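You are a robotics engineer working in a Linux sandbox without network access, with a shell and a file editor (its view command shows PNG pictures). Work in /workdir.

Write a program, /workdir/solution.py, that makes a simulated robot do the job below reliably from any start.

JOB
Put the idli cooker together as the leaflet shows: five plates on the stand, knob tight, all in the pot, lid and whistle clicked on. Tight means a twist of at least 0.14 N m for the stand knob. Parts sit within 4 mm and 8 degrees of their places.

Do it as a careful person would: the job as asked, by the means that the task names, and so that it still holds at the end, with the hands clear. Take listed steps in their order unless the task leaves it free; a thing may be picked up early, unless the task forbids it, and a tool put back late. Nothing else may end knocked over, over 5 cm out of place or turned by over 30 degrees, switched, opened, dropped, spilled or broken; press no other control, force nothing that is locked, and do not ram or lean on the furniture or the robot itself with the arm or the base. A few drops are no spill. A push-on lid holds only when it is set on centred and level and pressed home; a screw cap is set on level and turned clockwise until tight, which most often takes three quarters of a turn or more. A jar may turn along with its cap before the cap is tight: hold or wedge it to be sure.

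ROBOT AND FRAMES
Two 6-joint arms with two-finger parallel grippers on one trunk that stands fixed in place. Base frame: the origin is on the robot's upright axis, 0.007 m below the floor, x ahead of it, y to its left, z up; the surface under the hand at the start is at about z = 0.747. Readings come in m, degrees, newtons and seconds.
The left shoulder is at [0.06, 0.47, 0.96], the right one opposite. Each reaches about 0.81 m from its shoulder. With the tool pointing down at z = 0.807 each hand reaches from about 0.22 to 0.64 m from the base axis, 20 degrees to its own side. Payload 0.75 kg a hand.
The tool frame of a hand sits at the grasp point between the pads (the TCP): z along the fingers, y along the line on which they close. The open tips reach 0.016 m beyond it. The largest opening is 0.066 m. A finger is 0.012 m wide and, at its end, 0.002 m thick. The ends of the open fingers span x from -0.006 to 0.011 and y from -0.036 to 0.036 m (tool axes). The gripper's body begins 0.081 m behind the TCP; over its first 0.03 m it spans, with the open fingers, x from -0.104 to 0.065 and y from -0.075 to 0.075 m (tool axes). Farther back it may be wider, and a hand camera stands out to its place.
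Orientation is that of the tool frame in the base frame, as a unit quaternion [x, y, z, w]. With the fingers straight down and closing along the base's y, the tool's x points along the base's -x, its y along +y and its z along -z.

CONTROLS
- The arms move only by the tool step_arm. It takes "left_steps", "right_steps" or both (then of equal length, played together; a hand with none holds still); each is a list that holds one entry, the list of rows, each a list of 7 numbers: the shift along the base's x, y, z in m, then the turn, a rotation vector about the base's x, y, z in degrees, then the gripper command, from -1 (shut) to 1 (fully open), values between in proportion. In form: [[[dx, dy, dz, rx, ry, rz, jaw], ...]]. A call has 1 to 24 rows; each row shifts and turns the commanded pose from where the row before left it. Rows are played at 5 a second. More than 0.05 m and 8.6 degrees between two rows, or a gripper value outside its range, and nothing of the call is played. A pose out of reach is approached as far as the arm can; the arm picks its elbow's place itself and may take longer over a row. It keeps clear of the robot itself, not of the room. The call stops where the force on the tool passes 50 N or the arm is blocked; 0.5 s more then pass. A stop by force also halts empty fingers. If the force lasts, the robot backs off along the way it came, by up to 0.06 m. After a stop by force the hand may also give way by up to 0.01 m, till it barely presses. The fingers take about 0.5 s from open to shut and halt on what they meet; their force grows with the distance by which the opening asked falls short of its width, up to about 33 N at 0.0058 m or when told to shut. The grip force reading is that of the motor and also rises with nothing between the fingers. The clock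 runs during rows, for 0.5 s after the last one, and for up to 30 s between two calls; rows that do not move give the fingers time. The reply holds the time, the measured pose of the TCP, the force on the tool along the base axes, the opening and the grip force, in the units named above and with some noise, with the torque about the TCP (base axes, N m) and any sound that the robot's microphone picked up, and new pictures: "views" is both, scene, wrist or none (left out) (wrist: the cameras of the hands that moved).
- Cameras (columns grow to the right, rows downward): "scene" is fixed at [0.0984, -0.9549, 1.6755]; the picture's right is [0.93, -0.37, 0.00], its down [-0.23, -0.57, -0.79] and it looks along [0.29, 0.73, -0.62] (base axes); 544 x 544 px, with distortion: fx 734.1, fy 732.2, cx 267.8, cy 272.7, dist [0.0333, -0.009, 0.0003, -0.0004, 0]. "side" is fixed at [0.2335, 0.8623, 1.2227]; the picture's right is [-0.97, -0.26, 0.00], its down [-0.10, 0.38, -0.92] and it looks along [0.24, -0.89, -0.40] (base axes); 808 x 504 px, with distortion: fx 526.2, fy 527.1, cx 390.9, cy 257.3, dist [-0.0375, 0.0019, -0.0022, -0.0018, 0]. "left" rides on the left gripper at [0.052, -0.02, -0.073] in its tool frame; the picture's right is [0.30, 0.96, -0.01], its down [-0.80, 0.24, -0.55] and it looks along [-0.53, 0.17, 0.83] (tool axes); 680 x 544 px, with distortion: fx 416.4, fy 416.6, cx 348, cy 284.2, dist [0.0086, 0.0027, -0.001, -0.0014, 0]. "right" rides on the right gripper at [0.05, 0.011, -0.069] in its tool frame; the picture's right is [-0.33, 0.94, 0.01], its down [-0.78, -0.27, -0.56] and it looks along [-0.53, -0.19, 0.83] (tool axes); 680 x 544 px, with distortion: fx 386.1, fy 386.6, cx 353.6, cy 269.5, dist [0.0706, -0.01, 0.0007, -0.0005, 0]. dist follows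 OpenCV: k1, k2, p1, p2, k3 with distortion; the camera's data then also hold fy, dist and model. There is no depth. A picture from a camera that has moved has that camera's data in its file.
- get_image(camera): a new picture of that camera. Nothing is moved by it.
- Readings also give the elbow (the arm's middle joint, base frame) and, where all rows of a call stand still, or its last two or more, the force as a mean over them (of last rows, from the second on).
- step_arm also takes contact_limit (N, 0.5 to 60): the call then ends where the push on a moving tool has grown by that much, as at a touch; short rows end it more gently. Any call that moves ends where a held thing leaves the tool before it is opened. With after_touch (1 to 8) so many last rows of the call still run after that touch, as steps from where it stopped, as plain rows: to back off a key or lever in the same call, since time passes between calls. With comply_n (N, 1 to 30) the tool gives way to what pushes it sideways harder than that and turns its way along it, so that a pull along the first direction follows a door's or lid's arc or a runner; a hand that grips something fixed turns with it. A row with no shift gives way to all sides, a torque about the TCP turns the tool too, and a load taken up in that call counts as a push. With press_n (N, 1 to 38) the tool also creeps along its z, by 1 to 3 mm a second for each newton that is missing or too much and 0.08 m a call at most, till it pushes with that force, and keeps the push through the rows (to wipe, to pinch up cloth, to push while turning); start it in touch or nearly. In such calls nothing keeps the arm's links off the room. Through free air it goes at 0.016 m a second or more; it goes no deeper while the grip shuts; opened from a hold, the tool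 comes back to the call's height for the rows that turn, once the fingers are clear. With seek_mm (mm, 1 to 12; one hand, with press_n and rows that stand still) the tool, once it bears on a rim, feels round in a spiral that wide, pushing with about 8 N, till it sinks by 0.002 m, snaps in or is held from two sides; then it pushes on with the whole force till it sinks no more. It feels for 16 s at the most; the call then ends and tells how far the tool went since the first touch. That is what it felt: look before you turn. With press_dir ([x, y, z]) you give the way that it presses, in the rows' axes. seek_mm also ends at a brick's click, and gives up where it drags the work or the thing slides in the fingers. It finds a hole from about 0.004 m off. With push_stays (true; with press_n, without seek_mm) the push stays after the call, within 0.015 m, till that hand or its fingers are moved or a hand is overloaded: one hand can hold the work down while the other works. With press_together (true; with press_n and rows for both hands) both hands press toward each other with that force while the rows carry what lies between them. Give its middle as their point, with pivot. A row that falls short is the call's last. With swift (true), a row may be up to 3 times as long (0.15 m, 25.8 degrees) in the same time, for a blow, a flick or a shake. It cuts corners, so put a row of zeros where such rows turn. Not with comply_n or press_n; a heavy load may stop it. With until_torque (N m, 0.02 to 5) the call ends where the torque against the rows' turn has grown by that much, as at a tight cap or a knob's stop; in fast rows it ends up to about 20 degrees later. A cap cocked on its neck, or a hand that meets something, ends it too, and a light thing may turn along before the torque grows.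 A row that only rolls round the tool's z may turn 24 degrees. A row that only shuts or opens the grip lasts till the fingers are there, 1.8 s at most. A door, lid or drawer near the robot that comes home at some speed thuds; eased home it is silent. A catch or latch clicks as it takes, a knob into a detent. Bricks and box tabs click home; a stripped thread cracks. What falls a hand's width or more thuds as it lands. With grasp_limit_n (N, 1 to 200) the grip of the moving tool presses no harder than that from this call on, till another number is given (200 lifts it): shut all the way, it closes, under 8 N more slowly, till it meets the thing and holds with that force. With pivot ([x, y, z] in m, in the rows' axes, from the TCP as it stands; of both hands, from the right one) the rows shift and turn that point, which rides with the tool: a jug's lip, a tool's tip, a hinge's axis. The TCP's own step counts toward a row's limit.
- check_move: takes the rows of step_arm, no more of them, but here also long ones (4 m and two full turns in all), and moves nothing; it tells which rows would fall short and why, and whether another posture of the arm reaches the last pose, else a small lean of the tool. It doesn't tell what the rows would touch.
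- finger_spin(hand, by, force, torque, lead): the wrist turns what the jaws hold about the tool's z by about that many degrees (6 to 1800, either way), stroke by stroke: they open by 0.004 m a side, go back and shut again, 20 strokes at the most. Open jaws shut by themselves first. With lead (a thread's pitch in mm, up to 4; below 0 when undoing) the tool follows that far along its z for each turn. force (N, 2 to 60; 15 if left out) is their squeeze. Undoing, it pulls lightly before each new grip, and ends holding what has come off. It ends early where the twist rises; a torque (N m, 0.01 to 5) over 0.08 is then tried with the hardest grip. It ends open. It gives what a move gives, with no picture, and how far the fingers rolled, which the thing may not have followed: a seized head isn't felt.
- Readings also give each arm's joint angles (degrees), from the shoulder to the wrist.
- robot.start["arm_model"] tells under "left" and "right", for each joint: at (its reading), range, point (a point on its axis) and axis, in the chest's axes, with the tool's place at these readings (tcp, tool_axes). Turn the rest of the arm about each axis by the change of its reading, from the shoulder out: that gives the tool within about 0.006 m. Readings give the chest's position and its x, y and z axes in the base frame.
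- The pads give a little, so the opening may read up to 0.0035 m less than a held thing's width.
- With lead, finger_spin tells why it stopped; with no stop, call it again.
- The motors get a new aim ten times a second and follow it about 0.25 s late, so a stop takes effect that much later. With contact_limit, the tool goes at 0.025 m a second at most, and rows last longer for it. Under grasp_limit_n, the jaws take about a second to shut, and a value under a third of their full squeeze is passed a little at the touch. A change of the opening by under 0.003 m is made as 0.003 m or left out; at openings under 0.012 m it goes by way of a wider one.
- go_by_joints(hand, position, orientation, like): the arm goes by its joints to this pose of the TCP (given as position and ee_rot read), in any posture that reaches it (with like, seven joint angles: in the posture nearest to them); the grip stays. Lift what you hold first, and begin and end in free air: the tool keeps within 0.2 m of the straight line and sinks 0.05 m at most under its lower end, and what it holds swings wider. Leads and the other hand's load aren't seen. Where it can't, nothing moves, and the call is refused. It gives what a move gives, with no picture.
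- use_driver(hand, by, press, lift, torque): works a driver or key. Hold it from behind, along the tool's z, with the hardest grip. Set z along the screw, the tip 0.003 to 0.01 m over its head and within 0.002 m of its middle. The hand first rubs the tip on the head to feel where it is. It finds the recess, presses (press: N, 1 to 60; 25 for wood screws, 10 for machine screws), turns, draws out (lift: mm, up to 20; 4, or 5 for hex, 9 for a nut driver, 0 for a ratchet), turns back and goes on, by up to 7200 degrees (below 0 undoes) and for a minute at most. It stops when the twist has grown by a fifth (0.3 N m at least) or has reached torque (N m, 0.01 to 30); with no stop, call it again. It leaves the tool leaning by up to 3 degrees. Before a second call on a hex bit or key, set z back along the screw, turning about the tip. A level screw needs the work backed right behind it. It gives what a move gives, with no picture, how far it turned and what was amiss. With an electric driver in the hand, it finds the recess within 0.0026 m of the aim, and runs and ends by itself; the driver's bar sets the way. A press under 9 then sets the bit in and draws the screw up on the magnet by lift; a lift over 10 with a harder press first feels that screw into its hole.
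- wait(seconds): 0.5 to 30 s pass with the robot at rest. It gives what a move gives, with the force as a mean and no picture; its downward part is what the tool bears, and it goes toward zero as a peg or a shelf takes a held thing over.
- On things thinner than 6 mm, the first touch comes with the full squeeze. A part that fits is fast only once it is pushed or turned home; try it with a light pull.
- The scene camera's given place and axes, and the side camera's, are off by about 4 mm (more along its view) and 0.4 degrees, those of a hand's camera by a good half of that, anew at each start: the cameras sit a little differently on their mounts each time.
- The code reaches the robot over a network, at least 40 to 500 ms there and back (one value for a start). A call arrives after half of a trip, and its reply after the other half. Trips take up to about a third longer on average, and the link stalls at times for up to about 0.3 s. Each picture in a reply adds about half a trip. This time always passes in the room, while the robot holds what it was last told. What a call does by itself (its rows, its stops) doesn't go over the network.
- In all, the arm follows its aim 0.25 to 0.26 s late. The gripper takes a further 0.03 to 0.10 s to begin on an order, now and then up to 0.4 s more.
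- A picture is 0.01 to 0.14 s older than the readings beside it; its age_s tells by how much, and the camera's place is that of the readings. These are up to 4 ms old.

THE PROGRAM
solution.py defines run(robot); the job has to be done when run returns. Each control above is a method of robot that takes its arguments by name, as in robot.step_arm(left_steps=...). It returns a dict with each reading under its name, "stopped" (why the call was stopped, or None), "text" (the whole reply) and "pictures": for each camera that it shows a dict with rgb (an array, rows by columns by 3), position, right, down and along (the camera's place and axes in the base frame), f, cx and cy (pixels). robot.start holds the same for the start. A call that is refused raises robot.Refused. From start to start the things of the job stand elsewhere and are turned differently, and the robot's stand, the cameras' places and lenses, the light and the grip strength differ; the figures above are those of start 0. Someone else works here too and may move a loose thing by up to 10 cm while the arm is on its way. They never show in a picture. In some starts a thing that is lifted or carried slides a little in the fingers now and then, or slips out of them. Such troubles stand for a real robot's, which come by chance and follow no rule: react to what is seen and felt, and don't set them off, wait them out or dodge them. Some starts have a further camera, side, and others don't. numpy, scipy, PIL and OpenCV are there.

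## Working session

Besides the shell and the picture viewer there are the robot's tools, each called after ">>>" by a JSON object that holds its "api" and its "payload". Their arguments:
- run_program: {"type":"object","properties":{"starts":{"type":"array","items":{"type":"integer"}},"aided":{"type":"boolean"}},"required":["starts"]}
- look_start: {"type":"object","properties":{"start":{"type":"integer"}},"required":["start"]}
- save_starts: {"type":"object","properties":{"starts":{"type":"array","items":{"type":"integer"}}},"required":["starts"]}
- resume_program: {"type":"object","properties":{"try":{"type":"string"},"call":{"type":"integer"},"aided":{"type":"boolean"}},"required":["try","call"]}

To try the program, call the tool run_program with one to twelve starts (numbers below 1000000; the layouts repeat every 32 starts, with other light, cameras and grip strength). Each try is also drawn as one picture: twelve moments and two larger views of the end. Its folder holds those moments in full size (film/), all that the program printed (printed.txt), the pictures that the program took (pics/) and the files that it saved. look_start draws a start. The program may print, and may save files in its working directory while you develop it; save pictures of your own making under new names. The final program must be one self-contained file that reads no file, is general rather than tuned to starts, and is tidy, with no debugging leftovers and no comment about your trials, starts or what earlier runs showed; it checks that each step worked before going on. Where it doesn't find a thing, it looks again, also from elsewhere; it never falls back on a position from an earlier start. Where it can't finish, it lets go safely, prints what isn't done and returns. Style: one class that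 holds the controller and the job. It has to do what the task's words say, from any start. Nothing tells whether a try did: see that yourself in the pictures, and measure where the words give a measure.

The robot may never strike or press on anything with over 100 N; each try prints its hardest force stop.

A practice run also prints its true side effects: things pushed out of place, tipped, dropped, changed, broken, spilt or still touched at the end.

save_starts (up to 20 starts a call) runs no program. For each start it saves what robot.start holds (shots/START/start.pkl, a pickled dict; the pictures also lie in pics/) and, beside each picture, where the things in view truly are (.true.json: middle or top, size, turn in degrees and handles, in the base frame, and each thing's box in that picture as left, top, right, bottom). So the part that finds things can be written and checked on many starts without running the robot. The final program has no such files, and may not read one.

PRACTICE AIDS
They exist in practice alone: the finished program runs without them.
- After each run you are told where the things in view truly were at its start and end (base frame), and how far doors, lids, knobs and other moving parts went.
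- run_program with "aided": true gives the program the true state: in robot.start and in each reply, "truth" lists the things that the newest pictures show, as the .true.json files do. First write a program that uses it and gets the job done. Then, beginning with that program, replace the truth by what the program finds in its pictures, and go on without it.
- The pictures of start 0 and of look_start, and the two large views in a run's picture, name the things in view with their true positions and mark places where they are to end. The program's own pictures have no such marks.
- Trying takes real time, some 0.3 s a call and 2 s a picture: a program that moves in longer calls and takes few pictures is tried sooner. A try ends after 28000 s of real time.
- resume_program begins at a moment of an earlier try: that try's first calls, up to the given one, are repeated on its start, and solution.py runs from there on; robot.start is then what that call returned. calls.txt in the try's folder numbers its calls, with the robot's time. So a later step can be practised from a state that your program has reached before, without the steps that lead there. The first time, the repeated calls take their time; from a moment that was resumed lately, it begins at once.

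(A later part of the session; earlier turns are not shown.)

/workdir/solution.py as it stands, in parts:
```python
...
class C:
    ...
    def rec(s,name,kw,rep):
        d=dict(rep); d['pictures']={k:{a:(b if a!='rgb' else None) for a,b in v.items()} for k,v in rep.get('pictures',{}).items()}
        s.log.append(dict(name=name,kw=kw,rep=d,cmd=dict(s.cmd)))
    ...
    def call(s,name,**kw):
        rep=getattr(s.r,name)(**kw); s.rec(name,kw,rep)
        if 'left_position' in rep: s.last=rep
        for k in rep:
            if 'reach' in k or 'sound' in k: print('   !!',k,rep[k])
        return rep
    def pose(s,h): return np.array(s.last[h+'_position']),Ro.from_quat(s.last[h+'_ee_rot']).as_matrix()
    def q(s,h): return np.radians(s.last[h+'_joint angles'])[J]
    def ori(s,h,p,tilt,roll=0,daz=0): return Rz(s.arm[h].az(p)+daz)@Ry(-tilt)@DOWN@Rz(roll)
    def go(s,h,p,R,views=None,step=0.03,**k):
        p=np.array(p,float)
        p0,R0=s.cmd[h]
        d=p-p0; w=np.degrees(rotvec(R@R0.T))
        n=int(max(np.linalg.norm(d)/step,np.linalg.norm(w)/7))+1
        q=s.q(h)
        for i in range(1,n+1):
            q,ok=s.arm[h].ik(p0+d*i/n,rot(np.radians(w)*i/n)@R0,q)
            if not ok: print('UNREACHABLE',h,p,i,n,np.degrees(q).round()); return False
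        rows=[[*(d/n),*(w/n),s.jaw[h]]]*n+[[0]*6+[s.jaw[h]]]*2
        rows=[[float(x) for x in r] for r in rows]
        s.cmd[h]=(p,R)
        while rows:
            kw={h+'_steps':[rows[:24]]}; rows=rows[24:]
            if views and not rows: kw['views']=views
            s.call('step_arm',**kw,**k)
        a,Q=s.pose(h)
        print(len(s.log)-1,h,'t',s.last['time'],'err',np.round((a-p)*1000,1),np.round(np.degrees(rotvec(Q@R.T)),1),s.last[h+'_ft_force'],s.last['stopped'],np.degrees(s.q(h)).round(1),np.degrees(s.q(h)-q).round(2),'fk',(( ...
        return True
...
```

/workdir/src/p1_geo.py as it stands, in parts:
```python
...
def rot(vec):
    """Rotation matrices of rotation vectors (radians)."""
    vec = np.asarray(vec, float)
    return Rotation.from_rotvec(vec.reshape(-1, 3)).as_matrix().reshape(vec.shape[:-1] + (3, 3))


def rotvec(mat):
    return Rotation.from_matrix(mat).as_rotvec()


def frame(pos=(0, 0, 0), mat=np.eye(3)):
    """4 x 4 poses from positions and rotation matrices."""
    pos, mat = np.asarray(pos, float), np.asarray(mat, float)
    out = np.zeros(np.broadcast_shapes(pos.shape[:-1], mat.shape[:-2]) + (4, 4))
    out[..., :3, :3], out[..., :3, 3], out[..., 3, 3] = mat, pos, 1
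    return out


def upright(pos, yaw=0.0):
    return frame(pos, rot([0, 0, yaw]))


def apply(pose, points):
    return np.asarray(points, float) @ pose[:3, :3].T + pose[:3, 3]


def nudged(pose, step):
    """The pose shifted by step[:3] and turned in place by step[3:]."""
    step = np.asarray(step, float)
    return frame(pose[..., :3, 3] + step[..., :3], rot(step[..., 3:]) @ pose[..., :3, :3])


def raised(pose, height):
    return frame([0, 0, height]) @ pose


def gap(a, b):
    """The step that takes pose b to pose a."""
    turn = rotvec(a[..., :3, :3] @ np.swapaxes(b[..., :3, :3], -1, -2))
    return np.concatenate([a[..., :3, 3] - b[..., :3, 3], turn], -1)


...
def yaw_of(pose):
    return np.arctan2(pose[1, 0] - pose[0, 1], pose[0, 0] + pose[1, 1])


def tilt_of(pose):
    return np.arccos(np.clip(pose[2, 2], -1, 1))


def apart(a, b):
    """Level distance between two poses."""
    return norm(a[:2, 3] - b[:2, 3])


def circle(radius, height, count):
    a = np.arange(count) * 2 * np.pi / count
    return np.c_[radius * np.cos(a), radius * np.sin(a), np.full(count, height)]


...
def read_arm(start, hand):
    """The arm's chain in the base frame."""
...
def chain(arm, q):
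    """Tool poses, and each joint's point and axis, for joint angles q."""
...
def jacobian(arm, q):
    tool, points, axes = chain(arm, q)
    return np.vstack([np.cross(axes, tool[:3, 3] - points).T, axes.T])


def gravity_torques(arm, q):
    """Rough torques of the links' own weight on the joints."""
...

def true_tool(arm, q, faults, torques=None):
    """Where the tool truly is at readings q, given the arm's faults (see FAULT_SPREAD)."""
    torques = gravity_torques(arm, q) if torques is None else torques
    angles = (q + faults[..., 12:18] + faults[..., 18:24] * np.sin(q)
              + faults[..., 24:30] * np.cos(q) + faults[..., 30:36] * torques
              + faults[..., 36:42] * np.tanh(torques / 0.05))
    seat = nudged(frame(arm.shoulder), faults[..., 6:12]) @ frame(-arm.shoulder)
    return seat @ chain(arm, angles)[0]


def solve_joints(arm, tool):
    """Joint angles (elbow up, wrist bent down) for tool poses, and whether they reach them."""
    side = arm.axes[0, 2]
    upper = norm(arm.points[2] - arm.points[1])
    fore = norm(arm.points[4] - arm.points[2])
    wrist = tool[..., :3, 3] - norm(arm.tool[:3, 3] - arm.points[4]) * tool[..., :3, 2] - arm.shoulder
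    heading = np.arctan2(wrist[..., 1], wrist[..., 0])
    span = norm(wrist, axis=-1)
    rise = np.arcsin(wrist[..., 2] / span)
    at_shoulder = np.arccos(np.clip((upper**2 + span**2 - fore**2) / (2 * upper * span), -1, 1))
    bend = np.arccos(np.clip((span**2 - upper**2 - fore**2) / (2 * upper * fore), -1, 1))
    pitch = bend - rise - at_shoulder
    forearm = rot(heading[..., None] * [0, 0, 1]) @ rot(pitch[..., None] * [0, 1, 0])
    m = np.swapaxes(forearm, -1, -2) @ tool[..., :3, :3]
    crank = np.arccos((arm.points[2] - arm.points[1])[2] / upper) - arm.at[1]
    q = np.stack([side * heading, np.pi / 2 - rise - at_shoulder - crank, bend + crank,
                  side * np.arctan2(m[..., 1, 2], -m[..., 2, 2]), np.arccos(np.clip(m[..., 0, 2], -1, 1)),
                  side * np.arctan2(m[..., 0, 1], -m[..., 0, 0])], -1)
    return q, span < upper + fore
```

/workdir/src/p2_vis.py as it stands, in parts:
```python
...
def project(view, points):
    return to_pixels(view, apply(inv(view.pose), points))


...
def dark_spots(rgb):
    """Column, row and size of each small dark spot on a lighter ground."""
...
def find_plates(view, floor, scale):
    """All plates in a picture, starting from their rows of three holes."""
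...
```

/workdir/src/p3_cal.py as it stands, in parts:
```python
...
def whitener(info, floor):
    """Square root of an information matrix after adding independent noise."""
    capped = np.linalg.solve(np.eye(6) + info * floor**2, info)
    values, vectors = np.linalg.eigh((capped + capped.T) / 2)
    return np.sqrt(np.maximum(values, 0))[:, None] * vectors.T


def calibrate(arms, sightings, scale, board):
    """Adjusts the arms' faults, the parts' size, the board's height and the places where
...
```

View /workdir/dev/m1.png

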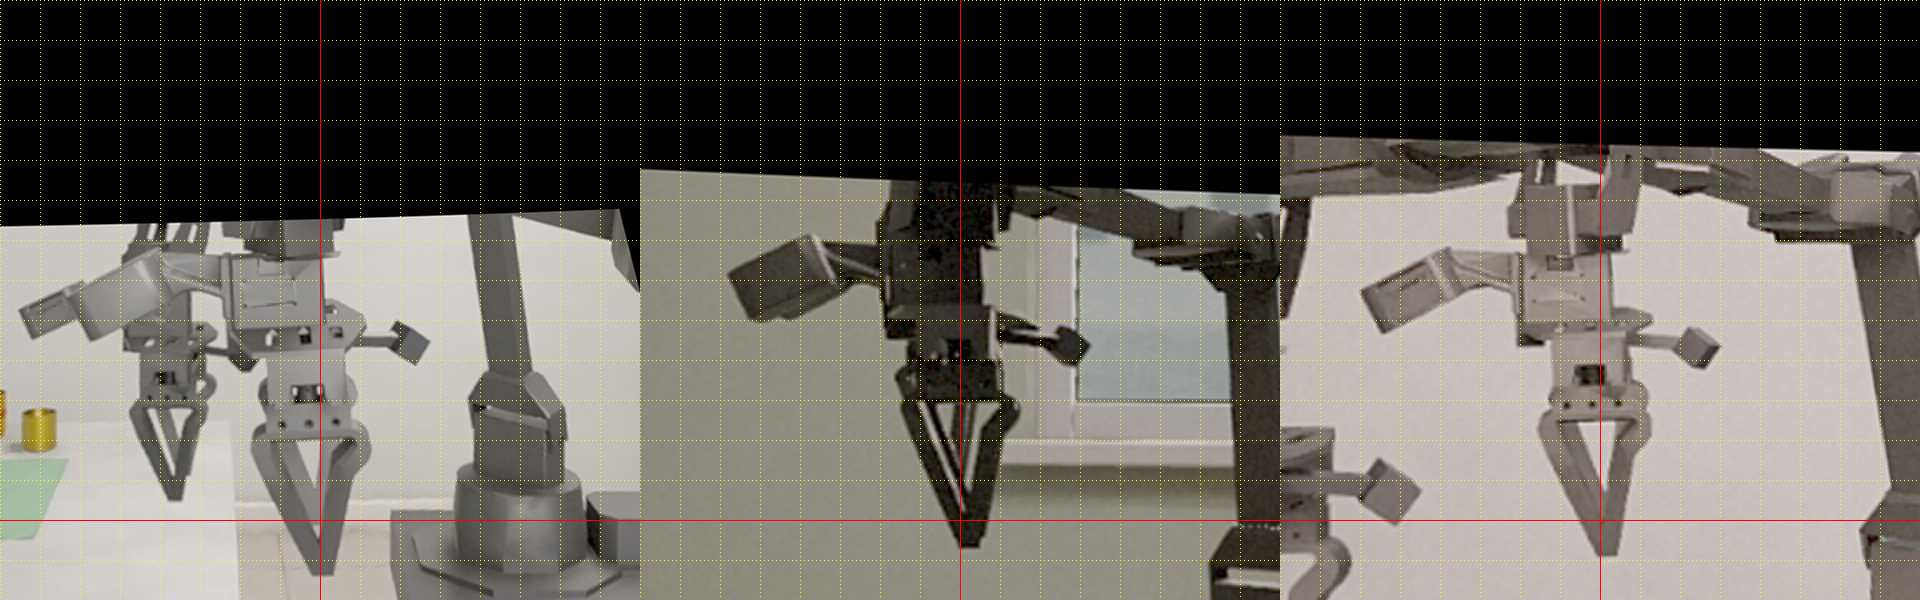

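```bash
cd /workdir/src; cat > p0_head.py <<'E'
"""Puts the idli cooker together: five plates on the stand, knob tight, all in the pot,
lid and whistle clicked on."""
from itertools import product
from types import SimpleNamespace as Record

import cv2
import numpy as np
from numpy.linalg import inv, norm
from scipy.spatial import cKDTree
from scipy.spatial.transform import Rotation

MM, DEG = 1e-3, np.pi / 180

# The robot
JOINTS = [0, 1, 3, 4, 5, 6]
LINK_MASSES = np.array([0, 0.8, 0.32, 0.41, 0.12, 0.65])
FRICTION = np.array([0.2, 1.1, 0.33, 0.15, 0.25, 0.15]) * DEG    # how far a moving joint trails
FAULT_SPREAD = np.r_[
    np.array([3, 2, 3.5]) * MM, np.array([.25, .25, .25]) * DEG,  # camera on its bracket
    np.array([4, 4, 3]) * MM, np.array([.25, .25, .25]) * DEG,    # shoulder on the trunk
    np.array([.5, .5, .5, 1.2, 2.2, 2.2]) * DEG,                  # joints' zeros
    np.full(12, .15) * DEG,                                       # once-a-turn errors
    np.array([.01, .03, .06, .15, .15, .01]) * DEG]               # give per N m
SIGHTING_NOISE = np.r_[np.full(3, 0.15 * MM), np.full(3, 0.06 * DEG)]
PIXEL_NOISE = 0.2
FULL_OPENING = 66 * MM
TOOL_DOWN = np.diag([-1.0, 1.0, -1.0])
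FINGERTIP = np.array([3.3, 0, 15.5]) * MM
HAND_BOXES = np.array([                                           # x, y and z ranges in the tool frame
    [[-42, 28], [-70, 70], [-115, -83]], [[-42, 28], [-40, 40], [-235, -115]],
    [[-118, -42], [-26, 26], [-145, -93]], [[28, 64], [-32, 32], [-98, -72]]]) * MM

# The parts at their nominal size, each with its origin in the middle of its foot
FACE, HUB_TOP = 10.5 * MM, 30.3 * MM
HOLES = np.array([[r * MM * np.cos(a * DEG), r * MM * np.sin(a * DEG), FACE]
                  for a, row in ((120, (32.7, 41.8, 50.9)), (240, (32.7, 41.8, 50.9)), (0, (32.7, 50.9)))
                  for r in row] + [[0, 0, HUB_TOP - 1.35 * MM]])
HOLE_SIZES = np.r_[np.full(8, 1.1), 2.2] * MM
LEANS = np.arange(-15, 16, 5) * DEG
BULK = {                                                          # cylinders: x, y, radius, foot, top
    "plate": [(0, 0, 64.5, 0, 15), (0, 0, 8, 10, 30.3)],
    "stand": [(0, 0, 50.5, 0, 4), (0, 0, 9, 0, 18), (0, 0, 3.5, 0, 133)],
    "knob": [(0, 0, 13.5, 0, 22)],
    "whistle": [(0, 0, 9, 0, 21)],
    "lid": [(0, 0, 77, 0, 14), (0, 0, 50, 0, 21), (0, 0, 12.5, 20, 38), (0, 0, 4, 20, 50)],
    "pot": [(0, 0, 72.5, 0, 151)] + [(x, y, 16, 110, 135) for x in (-85, 85) for y in (-15, 15)]}
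E
python3 - <<'E'
s=open('/workdir/src/p1_geo.py').read()
s=s.replace('''def true_tool(arm, q, faults, torques=None):''','''def true_tool(arm, q, faults):''').replace('''    torques = gravity_torques(arm, q) if torques is None else torques
''','').replace('''faults[..., 30:36] * torques
              + faults[..., 36:42] * np.tanh(torques / 0.05))''','''faults[..., 30:36] * gravity_torques(arm, q))''')
s=s.replace('''for tool poses, and whether they reach them."""''','''for tool poses; stretched where too far."""''').replace("return q, span < upper + fore","return q")
s+='''

def joints_for(arm, tool):
    """The readings at which the tool truly stands at these poses."""
    q = solve_joints(arm, tool)
    for _ in range(3):
        q = solve_joints(arm, chain(arm, q)[0] @ inv(true_tool(arm, q, arm.faults)) @ tool)
    return q


def leeway(arm, q):
    """How far postures are from a joint's limit, a straight elbow or a straight wrist."""
    limits = np.minimum(q - arm.limits[:, 0], arm.limits[:, 1] - q).min(-1) - 5 * DEG
    return np.minimum.reduce([limits, q[..., 2] - 27 * DEG, q[..., 4] - 14 * DEG, 100 * DEG - abs(q[..., 3])])


def hand_axes(heading, tilt):
    """Fingers down, leaning by tilt toward the heading, and closing across it."""
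    heading, tilt = np.asarray(heading)[..., None], np.asarray(tilt)[..., None]
    return rot(heading * [0, 0, 1]) @ rot(tilt * [0, -1, 0]) @ TOOL_DOWN


def finger_corners(opening, side):
    """Cross-sections of a finger from its tip up, in the tool frame."""
    sections = [(16, -2.5, 9.5, 3), (4, -8, 13, 8), (-10, -14, 18, 14), (-28, -22, 24, 22),
                (-45, -28, 29, 30), (-65, -24, 24, 34)]
    return np.array([[x * MM, side * (opening / 2 + y * MM), z * MM]
                     for z, low, high, thick in sections for x in (low, (low + high) / 2, high) for y in (0, thick)])


def hand_points(opening):
    """Points that fill the fingers and the hand, in the tool frame."""
    boxes = [list(product(*(np.linspace(a, b, 2 + int((b - a) / 0.028)) for a, b in box))) for box in HAND_BOXES]
    return np.vstack([finger_corners(opening, -1), finger_corners(opening, 1), *boxes])


def glide(start, end, extra_turn=0.0, spacing=0.01):
    """Poses along a straight line that turn about the vertical and blend their lean."""
    turn = yaw_of(end @ inv(start)) + extra_turn
    lean = rotvec((rot([0, 0, turn]) @ start[:3, :3]).T @ end[:3, :3])
    shift = end[:3, 3] - start[:3, 3]
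    t = np.linspace(0, 1, 2 + int(max(norm(shift), 0.15 * (abs(turn) + norm(lean))) / spacing))[:, None]
    return frame(start[:3, 3] + t * shift, rot(t * [0, 0, turn]) @ start[:3, :3] @ rot(t * lean))
'''
open('/workdir/src/p1_geo.py','w').write(s)
E
cat > p4_ctl.py <<'E'


class IdliCooker:
    """Controls the two arms and does the job."""

    def __init__(self, robot):
        self.robot = robot
        self.left, self.right = self.arms = [read_arm(robot.start, hand) for hand in ("left", "right")]
        self.scale, self.board = 1.0, 0.755
        self.things, self.sightings, self.views, self.sounds = [], [], [], []
        for arm in self.arms:
            arm.faults, arm.slack = np.zeros(len(FAULT_SPREAD)), np.zeros(6)
            arm.jaw, arm.held = 1.0, None
        self.read(robot.start)
        for arm in self.arms:
            arm.aim = arm.q.copy()
            self.view_of(arm, robot.start)

    # ------------------------------------------------------------ readings

    def call(self, control, **arguments):
        reply = getattr(self.robot, control)(**arguments)
        self.read(reply)
        return reply

    def read(self, reply):
        self.sounds += [str(value) for key, value in reply.items() if "sound" in key or "heard" in key]
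        for arm in self.arms:
            if arm.name + "_position" in reply:
                arm.q = np.radians(reply[arm.name + "_joint angles"])[JOINTS]
                arm.reading = frame(reply[arm.name + "_position"],
                                    Rotation.from_quat(reply[arm.name + "_ee_rot"]).as_matrix())
                arm.opening = reply[arm.name + "_width"]

    def tool(self, arm):
        """Where the tool truly is."""
        return true_tool(arm, arm.q, arm.faults) @ inv(chain(arm, arm.q)[0]) @ arm.reading

    def other(self, arm):
        return self.right if arm is self.left else self.left

    def view_of(self, arm, reply):
        """A hand camera's picture with all that is needed to measure in it."""
        picture = reply["pictures"][arm.name]
        axes = np.array([picture["right"], picture["down"], picture["along"]]).T
        camera = frame(picture["position"], rot(rotvec(axes)))
        arm.mount = inv(arm.reading) @ camera
        view = Record(arm=arm, q=arm.q.copy(), mount=inv(chain(arm, arm.q)[0]) @ camera,
                      rgb=np.ascontiguousarray(picture["rgb"], np.uint8),
                      focal=np.array([picture["f"], picture.get("fy", picture["f"])]),
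                      centre=np.array([picture["cx"], picture["cy"]]),
                      dist=np.array(picture.get("dist", np.zeros(5)), float))
        view.spots = dark_spots(view.rgb)
        view.clear = np.ones(view.rgb.shape[:2], np.uint8)
        view.pose = nudged(arm.mount, arm.faults[:6])
        for side in (-1, 1):
            outline = cv2.convexHull(project(view, finger_corners(arm.opening, side)[:30]).astype(np.int32))
            cv2.fillConvexPoly(view.clear, outline, 0)
        view.clear = cv2.erode(view.clear, np.ones((9, 9), np.uint8))
        return self.placed(view)

    def placed(self, view):
        """The view with its camera where the newest calibration puts it."""
        view.pose = true_tool(view.arm, view.q, view.arm.faults) @ nudged(view.mount, view.arm.faults[:6])
        return view

    def look(self, arm):
        still = [[[0.0] * 6 + [arm.jaw]]]
        return self.view_of(arm, self.call("step_arm", views="wrist", **{arm.name + "_steps": still}))

    # -------------------------------------------------------------- motion

    def play(self, arm, aims, **options):
        """Sends the joints' aims as rows. Tells whether all of them were played."""
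        for first in range(0, len(aims), 24):
            part = aims[first:first + 24]
            poses = chain(arm, np.vstack([arm.aim, part]))[0]
            rows = np.c_[gap(poses[1:], poses[:-1]) / [1, 1, 1, DEG, DEG, DEG], np.full(len(part), arm.jaw)]
            before = arm.q
            reply = self.call("step_arm", **{arm.name + "_steps": [rows.tolist()]}, **options)
            arm.slack = np.clip(arm.slack + part[-1] - arm.aim - (arm.q - before), -FRICTION, FRICTION)
            arm.aim = part[-1]
            if reply["stopped"] or any("out of reach" in key for key in reply):
                arm.aim = arm.q + arm.slack
                return False
        return True

    def follow(self, arm, path, speed, **options):
        """Moves the joints along a path (changes from where they are), leading them by their friction."""
        tips = chain(arm, arm.q + path)[0]
        steps = gap(tips[1:], tips[:-1])
        effort = np.maximum.reduce([norm(steps[:, :3], axis=1) / (0.2 * speed), norm(steps[:, 3:], axis=1) / (6 * DEG),
                                    abs(np.diff(path, axis=0)).max(1) / (8 * DEG)])
        progress = np.r_[0, np.cumsum(effort)]
        count = int(np.ceil(progress[-1] + min(progress[-1], 3) + 1e-9))
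        paces = np.minimum(np.minimum(np.arange(1, count + 1), np.arange(count, 0, -1)), 4)
        times = np.cumsum(paces) / paces.sum() * progress[-1]
        lead, last, aims = arm.slack.copy(), np.zeros(6), [arm.aim]
        for change in np.array([np.interp(times, progress, column) for column in path.T]).T:
            moving = abs(change - last) > 0.03 * DEG
            lead[moving] = (FRICTION * np.sign(change - last))[moving]
            last[moving] = change[moving]
            aim = arm.aim + change + lead - arm.slack
            step = gap(*chain(arm, [aim, aims[-1]])[0])
            pieces = 1 + int(max(norm(step[:3]) / 0.047, norm(step[3:]) / (8.2 * DEG)))
            aims += list(np.linspace(aims[-1], aim, pieces + 1)[1:])
        return self.play(arm, np.array(aims[1:]), **options)

    def trace(self, arm, poses, speed, **options):
        q = joints_for(arm, poses)
        return self.follow(arm, q - q[0], speed, **options)

    def straight(self, arm, goal, speed=0.08, **options):
        return self.trace(arm, glide(self.tool(arm), goal), speed, **options)

    def settle(self, arm, goal, within=0.6 * MM, tries=10):
        """Corrects the pose in small steps till the tool rests at the goal."""
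        for _ in range(tries):
            miss = gap(goal, self.tool(arm))
            if norm(miss[:2]) < within and abs(miss[2]) < 1.7 * within and norm(miss[3:]) < within * 15:
                return True
            self.follow(arm, np.array([np.zeros(6), 0.8 * np.linalg.solve(jacobian(arm, arm.q), miss)]), 0.04)
        return False

    def set_opening(self, arm, opening, **options):
        arm.jaw = float(np.clip(2 * opening / FULL_OPENING - 1, -1, 1))
        self.play(arm, np.tile(arm.aim, (3, 1)), **options)

    def cylinders(self, things):
        """The things' bulk as rows of x, y, radius, foot and top in the base frame."""
        rows = []
        for thing in things:
            pose = thing.place.pose
            for x, y, radius, foot, top in np.array(BULK[thing.kind]) * MM * self.scale:
                ends = apply(pose, [[x, y, foot], [x, y, top]])
                lean = radius * np.sin(tilt_of(pose))
                rows.append([*ends.mean(0)[:2], radius + norm(ends[1, :2] - ends[0, :2]) / 2,
                             ends[:, 2].min() - lean, ends[:, 2].max() + lean])
        return np.array(rows).reshape(-1, 5)

    def load_points(self, arm):
        """Points on the outside of what the hand carries, in the tool frame."""
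        if not arm.held:
            return np.zeros((0, 3))
        points = []
        for thing, seat in [(arm.held, np.eye(4))] + arm.held.parts:
            for x, y, radius, foot, top in np.array(BULK[thing.kind]) * MM * self.scale:
                for z in np.linspace(foot, top, 2 + int((top - foot) / 0.04)):
                    points.append(apply(arm.grip @ seat, circle(radius, z, 6 + int(radius / 0.003)) + [x, y, 0]))
        return np.vstack(points)

    def room(self, arm, poses, points, ignore=()):
        """Least distance of points that ride with the tool from all else, for each pose."""
        cloud = points @ np.swapaxes(poses[..., :3, :3], -1, -2) + poses[..., None, :3, 3]
        riding = [arm.held] + [part for part, _ in arm.held.parts] if arm.held else []
        least = np.full(cloud.shape[:-1], 1.0)
        for x, y, radius, _, top in self.cylinders(t for t in self.things
                                                   if not any(t is u for u in (*ignore, *riding))):
            out, up = np.hypot(cloud[..., 0] - x, cloud[..., 1] - y) - radius, cloud[..., 2] - top
            least = np.minimum(least, np.where(np.minimum(out, up) > 0, np.hypot(out, up), np.maximum(out, up)))
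        least = np.minimum(least, self.back + 0.5 * (cloud[..., 2] - self.board) - cloud[..., 0])
        other = self.other(arm)
        joints = chain(other, other.q)[1]
        limbs = np.vstack([apply(self.tool(other), hand_points(other.opening)), np.linspace(joints[2], joints[4], 10)])
        from_other = cKDTree(limbs).query(cloud[..., ::3, :], distance_upper_bound=0.12)[0] - 0.04
        return np.minimum(least.min(-1), from_other.min(-1))

    def route(self, arm, goal, ignore=()):
        """Poses from here to the goal: up as far as needed, across, and down."""
        start = self.tool(arm)
        points = np.vstack([hand_points(arm.opening), self.load_points(arm)])
        ends = self.room(arm, np.array([start, goal]), points, ignore)
        best, best_room = None, -np.inf
        for height in max(start[2, 3], goal[2, 3]) + np.arange(0, 0.25, 0.025):
            tops = []
            for end in (start, goal):
                inward = np.r_[(arm.shoulder - end[:3, 3])[:2], 0]
                options = frame(np.linspace(0, 0.3, 21)[:, None] * inward) @ raised(end, height - end[2, 3])
                need = min(leeway(arm, joints_for(arm, end)), 3 * DEG) - 1e-6
                tops.append(options[np.argmax(leeway(arm, joints_for(arm, options)) >= need)])
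            ways = [glide(*tops, turn) for turn in (0, 2 * np.pi, -2 * np.pi)]
            ways.append(true_tool(arm, np.linspace(*joints_for(arm, np.array(tops)), 40), arm.faults))
            for way in ways:
                poses = np.concatenate([glide(start, tops[0]), way, glide(tops[1], goal)])
                q = joints_for(arm, poses)
                spare = leeway(arm, q)
                if spare.min() < min(0, spare[0], spare[-1]) - DEG or abs(np.diff(q, axis=0)).max() > 25 * DEG:
                    continue
                from_ends = norm(poses[:, None, :3, 3] - np.array([start, goal])[:, :3, 3], axis=2)
                wanted = np.minimum((np.minimum(ends, 0.02) - 2 * MM + 0.03 * from_ends).min(1), 0.02)
                lowest = (points @ poses[:, 2, :3].T).min(0) + poses[:, 2, 3]
                spare_room = min((self.room(arm, poses, points, ignore) - wanted).min(),
                                 lowest.min() + MM - min(lowest[0], lowest[-1], self.board + 0.01))
                if spare_room >= 0:
                    return poses
                if spare_room > best_room + MM:
                    best, best_room = poses, spare_room
        return best if best_room > -0.015 else None

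    def travel(self, arm, goal, ignore=()):
        """Goes to the goal round what is in the way."""
        for _ in range(3):
            poses = self.route(arm, goal, ignore)
            if poses is None:
                return False
            if self.trace(arm, poses, 0.1 if arm.held else 0.17):
                return True
        return False

    def park(self, arm):
        side = np.sign(arm.shoulder[1])
        goal = frame([0.34, 0.46 * side, 1.06], hand_axes(0.0, 0.0))
        if norm(gap(goal, self.tool(arm))[:3]) > 0.04:
            self.travel(arm, goal)

    def viewpoint(self, arm, target, distance, heading=None, tilt=0.0):
        """A free pose from which the hand's camera sees the target, near a wished heading and tilt."""
        if heading is None:
            heading = np.arctan2(*(target - arm.shoulder)[1::-1])
        turns, tilts, stretch = np.array(list(product(
            np.arange(-180, 180, 15) * DEG, np.arange(-30, 41, 10) * DEG, (1, 1.2, 1.45, 1.75)))).T
        camera = nudged(arm.mount, arm.faults[:6])
        axes = hand_axes(heading + turns, tilts)
        spot = apply(camera, np.outer(distance * stretch, [0, -0.27, 0.96]))
        poses = frame(target - (axes @ spot[..., None])[..., 0], axes)
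        cost = abs(turns) + 1.5 * abs(tilts - tilt) + 2.5 * (stretch - 1)
        cost[(leeway(arm, joints_for(arm, poses)) < 5 * DEG) | (poses[:, 2, 3] < self.board + 0.04)] = np.inf
        for i in np.argsort(cost)[:np.isfinite(cost).sum()]:
            if (self.room(arm, poses[i], hand_points(FULL_OPENING)) > 0.025
                    and not self.hidden((poses[i] @ camera)[:3, 3], target[None])[0]):
                return poses[i]
        return None

    def hidden(self, eye, points):
        """Which points the pot hides from the eye."""
        hide = np.zeros(len(points), bool)
        for x, y, radius, _, top in self.cylinders(t for t in self.things if t.kind == "pot")[:1]:
            rays = np.linspace(points, eye, 30)
            inside = (np.hypot(rays[..., 0] - x, rays[..., 1] - y) < radius + 0.01) & (rays[..., 2] < top)
            hide = inside.any(0) & ~inside[0]
        return hide

    def look_at(self, arm, target, distance, heading=None, tilt=0.0):
        pose = self.viewpoint(arm, np.asarray(target, float), distance, heading, tilt)
        return self.look(arm) if pose is not None and self.travel(arm, pose) else None
E
cd ../dev; cat > devbase.py <<'E'


import pickle, traceback, time
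class Dev(IdliCooker):
    def __init__(s, robot):
        s.LOG=[]; s.tag='start'; s.out=open('out.txt','w'); s.truth={}; s.now=0
        np.set_printoptions(precision=1,suppress=True,linewidth=200)
        s.rec('start',{},robot.start)
        s.back=0.72
        super().__init__(robot)
    def say(s,*a): print('[%d t%.0f]'%(len(s.LOG)-1,s.now),*a,file=s.out); s.out.flush()
    def rec(s,name,kw,rep):
        d=dict(rep); d['pictures']={k:{a:(b if a!='rgb' else None) for a,b in v.items()} for k,v in rep.get('pictures',{}).items()}
        s.now=rep.get('time',s.now)
        if rep.get('truth'): s.truth=rep['truth']
        s.LOG.append(dict(name=name,kw=kw,rep=d,tag=s.tag))
        std=('stopped','text','time','truth','pictures','chest','arm_model')
        for k,v in rep.items():
            if not k.startswith(std+('left_','right_')) and 'joints allow' not in k: s.say('   !!',k,':',v)
        if rep.get('stopped'): s.say('   STOP',rep['stopped'])
    def call(s,control,**kw):
        rep=super().call(control,**kw); s.rec(control,kw,rep); return rep
    def view_of(s,arm,reply):
        v=super().view_of(arm,reply); v.k=len(s.LOG)-1
        s.LOG[-1].setdefault('state',{})[arm.name]=dict(pose=v.pose,faults=arm.faults.copy(),scale=s.scale,board=s.board,tool=s.tool(arm))
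        return v
def run(robot):
    d=Dev(robot)
    try: main(d)
    except Exception: d.say(traceback.format_exc()); print(traceback.format_exc()[-400:])
    finally: pickle.dump(d.LOG,open('log.pkl','wb')); d.out.close()
KIND={'idli plate':'plate','idli stand':'stand','stand knob':'knob','whistle':'whistle','idli pot lid':'lid','idli pot':'pot'}
E
cat > e4.py <<'E'
def main(d):
    for t in d.truth:
        if t['name'] in KIND: d.things.append(Record(kind=KIND[t['name']],parts=[],place=Record(pose=upright([*t['centre'][:2],t['centre'][2]-t['size'][2]/2],np.radians(t['yaw'])))))
        if t['name']=='green board': d.board=t['foot_top_z'][1]
    plates=[t for t in d.things if t.kind=='plate']; get=lambda k:[t for t in d.things if t.kind==k][0]
    places=[]
    def note(v):
        if v is None: d.say('no view',d.tag); return
        n=0
        for p in find_plates(v,d.board,d.scale):
            if not (1 in p.holes and 4 in p.holes): continue
            pl=[x for x in places if apart(x.pose,p.pose)<0.06]
            if not pl: pl=[Record(pose=p.pose,level=True,on_board=True)]; places.append(pl[0])
            rel=inv(v.pose)@p.pose; rel[:3,3]/=d.scale; n+=1
            d.sightings.append(Record(arm=v.arm,q=v.q,mount=v.mount,relative=rel,place=pl[0],weight=whitener(p.info,SIGHTING_NOISE)))
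        if n: d.scale,d.board=calibrate(d.arms,d.sightings,d.scale,d.board)
        d.say(d.tag,v.arm.name,n,'%.4f %.4f'%(d.scale,d.board),np.degrees(v.q))
    L,R=d.left,d.right
    d.park(R)
    d.tag='over'
    for x,y in ((.36,.08),(.54,.12),(.54,.42),(.34,.44)): note(d.look_at(L,[x,y,d.board],0.33))
    d.tag='cal'
    plates.sort(key=lambda t:-t.place.pose[1,3])
    az=lambda A,p:np.arctan2(*(p-A.shoulder)[1::-1])
    for i,(h,t,r) in enumerate([(-130,0,.22),(-70,20,.2),(-20,-20,.25),(0,30,.2),(50,0,.17),(90,25,.24),(140,-20,.2),(150,10,.25)]):
        p=plates[i%5].place.pose[:3,3]; note(d.look_at(L,p,r,az(L,p)+h*DEG,t*DEG))
    def close(A,t):
        d.tag='close '+t.kind; p=t.place.pose[:3,3].copy()
        r={'plate':.16,'stand':.22,'knob':.15,'whistle':.15,'lid':.2,'pot':.2}[t.kind]
        if t.kind=='pot': p[2]+=0.15
        note(d.look_at(A,p,r)); note(d.look_at(A,p,r*.8,az(A,p)+40*DEG,20*DEG))
    rest=[]
    for t in d.things:
        if t.kind=='plate': continue
        (close(L,t) if t.place.pose[1,3]>0.02 else rest.append(t))
    d.park(L); d.tag='cal'
    for i,(h,t,r) in enumerate([(0,20,.25),(60,0,.25),(-60,0,.22),(0,0,.2)]):
        p=plates[4-i%2].place.pose[:3,3]; note(d.look_at(R,p,r,az(R,p)+h*DEG,t*DEG))
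    d.tag='over'
    for x,y,r in ((.35,-.02,.33),(.35,-.25,.33),(.57,-.22,.38),(.56,-.05,.38)): note(d.look_at(R,[x,y,d.board],r))
    d.tag='cal2'
    for i,(h,t,r) in enumerate([(-130,0,.25),(-70,20,.22),(70,-20,.25),(140,10,.25)]):
        p=get('lid').place.pose[:3,3]; note(d.look_at(R,p,r,az(R,p)+h*DEG,t*DEG))
    for t in rest: close(R,t)
E
cat > mk.sh <<'E'
#!/bin/bash
cat /workdir/src/p*.py /workdir/dev/devbase.py "$@" > /workdir/solution.py && python3 -m py_compile /workdir/solution.py
E
chmod +x mk.sh; ./mk.sh e4.py
```

```text
(no output)
```

>>> {"api": "run_program", "payload": {"starts": [19], "aided": true}}

```text
start 19: the program ran to its end; ended at 178 s after 75 calls; force stops 0; side effects: none; picture: runs/007_start19/film.png
truly, at the start (base frame, m): idli pot middle [0.571, 0.013, 0.832], turned -96.0 degrees; idli stand middle [0.421, 0.193, 0.823], turned -167.0 degrees; idli plate middle [0.385, 0.349, 0.771], turned -170.0 degrees; idli plate middle [0.305, 0.59, 0.764], turned 59.0 degrees; idli plate middle [0.54, 0.366, 0.771], turned -164.0 degrees; idli plate middle [0.517, 0.551, 0.771], turned 2.0 degrees; idli plate middle [0.555, 0.225, 0.771], turned -75.0 degrees; stand knob middle [0.266, 0.306, 0.755], turned -103.0 degrees; idli pot lid middle [0.377, -0.103, 0.778], turned 157.0 degrees; whistle middle [0.37, 0.131, 0.766], turned -4.0 degrees; yellow sweet box right front ear middle [0.568, -0.204, 0.745], turned to -0.0 degrees (shut 90.0, open 0.0); green board middle [0.457, 0.25, 0.749], turned -86.0 degrees; mango sweet middle [0.726, -0.037, 0.789], turned 94.0 degrees; mango sweet middle [0.726, 0.027, 0.789], turned 96.0 degrees; yellow sweet box inner wall middle [0.678, -0.147, 0.745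], turned to 0.0 degrees (shut 90.0, open 0.0)
truly, at the end (base frame, m): idli pot middle [0.571, 0.013, 0.832], turned -96.0 degrees; idli stand middle [0.375, 0.216, 0.823], turned -167.0 degrees; idli plate middle [0.385, 0.349, 0.771], turned -170.0 degrees; idli plate middle [0.305, 0.59, 0.764], turned 59.0 degrees; idli plate middle [0.54, 0.366, 0.771], turned -164.0 degrees; idli plate middle [0.517, 0.551, 0.771], turned 2.0 degrees; idli plate middle [0.555, 0.225, 0.771], turned -75.0 degrees; stand knob middle [0.266, 0.306, 0.755], turned -103.0 degrees; idli pot lid middle [0.377, -0.103, 0.778], turned 157.0 degrees; whistle middle [0.37, 0.131, 0.766], turned -4.0 degrees; yellow sweet box right front ear middle [0.568, -0.204, 0.745], turned to -0.0 degrees (shut 90.0, open 0.0); yellow sweet box right side middle [0.576, -0.306, 0.745], turned to 0.0 degrees (shut 90.0, open 0.0); yellow sweet box right back ear middle [0.584, -0.404, 0.745], turned to 0.0 degrees (shut 90.0, open 0.0); mango sweet middle [0.726, -0.037, 0.789], turned 94.0 degrees; yellow sweet box middle [0.69, -0.297, 0.745], turned -176.0 degrees; mango sweet middle [0.726, 0.027, 0.789], turned 96.0 degrees
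truly, parts that move: yellow sweet box right front ear turns from 90 (shut) to 0 (open) degrees: -0 at the start, -0 to -0 on the way, -0 at the end; yellow sweet box inner wall turns from 90 (shut) to 0 (open) degrees: 0 at the start, 0 to 0 on the way, 0 at the end; yellow sweet box right back ear turns from 90 (shut) to 0 (open) degrees: 0 at the start, 0 to 0 on the way, 0 at the end; yellow sweet box right lid wing turns from 90 (shut) to 0 (open) degrees: 0 at the start, 0 to 0 on the way, 0 at the end; yellow sweet box right side turns from 90 (shut) to 0 (open) degrees: 0 at the start, 0 to 0 on the way, 0 at the end; yellow sweet box wall top turns from 90 (shut) to 0 (open) degrees: -0 at the start, -0 to -0 on the way, -0 at the end; yellow sweet box front wall turns from 90 (shut) to 0 (open) degrees: -0 at the start, -0 to -0 on the way, -0 at the end
```

```bash
cat /workdir/runs/007*/out.txt | cut -c1-150
```

```text
[3 t10] over left 0 1.0000 0.7550 [52.   8.6 95.6  0.8 76.4 -0.6]
[5 t13] over left 1 1.0000 0.7681 [35.6 29.3 65.   0.2 86.7 -0.5]
[7 t17] over left 2 1.0014 0.7682 [ 5.3  6.7 94.1 -0.9 79.8 -0.7]
[9 t21] over left 2 1.0084 0.7581 [  5.1 -33.9 132.5  -0.8  81.5  -1. ]
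[11 t27] cal left 2 1.0235 0.7469 [ -31.9    1.8  124.5   -1.4   55.9 -136.1]
[13 t32] cal left 1 1.0171 0.7533 [ -28.2   27.3   96.2   24.    59.5 -102.8]
[15 t36] cal left 1 1.0184 0.7530 [ 14.3  42.7  53.3  -6.5 103.4 -18.9]
[17 t42] cal left 1 1.0189 0.7563 [ 18.8 -11.5 149.5   2.5  22.1  -5.6]
[19 t46] cal left 0 1.0189 0.7563 [29.2 43.  69.1 -3.3 69.7 54.2]
[21 t52] cal left 0 1.0189 0.7563 [ 14.8  16.9 117.8 -25.8  69.8 143.9]
[23 t56] cal left 1 1.0192 0.7566 [-15.5  20.  102.   17.4  47.3 123.6]
[25 t60] cal left 2 1.0188 0.7560 [ 16.   44.3  51.3   0.4  86.5 151.5]
[28 t70] close stand left 0 1.0188 0.7560 [ 36.1  16.2 103.4   0.9  60.8  -2.8]
[30 t74] close stand left 1 1.0187 0.7559 [ 50.8  17.5 118.  -29.8  36.9  74.9]
[32 t79] close knob left 0 1.0187 0.7559 [ 36.    1.7 142.9   1.1  36.8  -5.1]
[34 t84] close knob left 0 1.0187 0.7559 [ 59.1   1.  155.1 -54.9  23.2 110.3]
[36 t89] close whistle left 1 1.0189 0.7559 [48.8 28.9 98.1 -1.  54.9 46.1]
[38 t92] close whistle left 1 1.0188 0.7559 [ 57.4  23.7 113.1 -30.1  34.8  72.1]
[42 t104] cal right 1 1.0188 0.7562 [ 61.4  52.9  48.4 -19.1  43.6  30.1]
[44 t108] cal right 2 1.0188 0.7556 [ 57.6  49.4  45.5  22.6  52.6 -31.5]
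[46 t112] cal right 2 1.0188 0.7558 [ 61.1  48.8  52.2 -18.5  43.3  33.1]
[48 t116] cal right 1 1.0188 0.7557 [66.8 45.4 55.1  3.5 42.5 -0.3]
[50 t120] over right 0 1.0188 0.7557 [55.4 29.4 59.2  1.  93.3  2.3]
[52 t124] over right 0 1.0188 0.7557 [ 34.3  -6.8 108.3   2.   79.6  -0.5]
[54 t128] over right 0 1.0188 0.7557 [ 24.5  35.5  39.6   1.7 105.9   0.9]
[56 t131] over right 0 1.0188 0.7557 [38.4 34.3 45.6  2.3 91.5  0.7]
[59 t139] cal2 right 0 1.0188 0.7557 [ 52.1  29.   74.9  -0.9  77.6 135.3]
[61 t144] cal2 right 0 1.0188 0.7557 [ 63.3  24.5  94.3 -20.3  62.3  96.7]
[64 t152] cal2 right 0 1.0188 0.7557 [ 58.1  42.9  55.4 -13.1  95.7 -58.3]
[66 t157] cal2 right 0 1.0188 0.7557 [  44.3   46.9   45.6    6.    98.1 -142. ]
[69 t165] close pot right 0 1.0188 0.7557 [41.  41.3 44.8  4.6 64.5 -1.4]
[71 t169] close pot right 0 1.0188 0.7557 [ 33.9  44.7  43.8  26.7  59.8 -38.6]
[73 t174] close lid right 0 1.0188 0.7557 [47.1 28.8 83.9  1.5 67.1  0.3]
[75 t178] close lid right 0 1.0188 0.7557 [ 39.3  27.6  99.8  24.6  44.7 -63. ]
```

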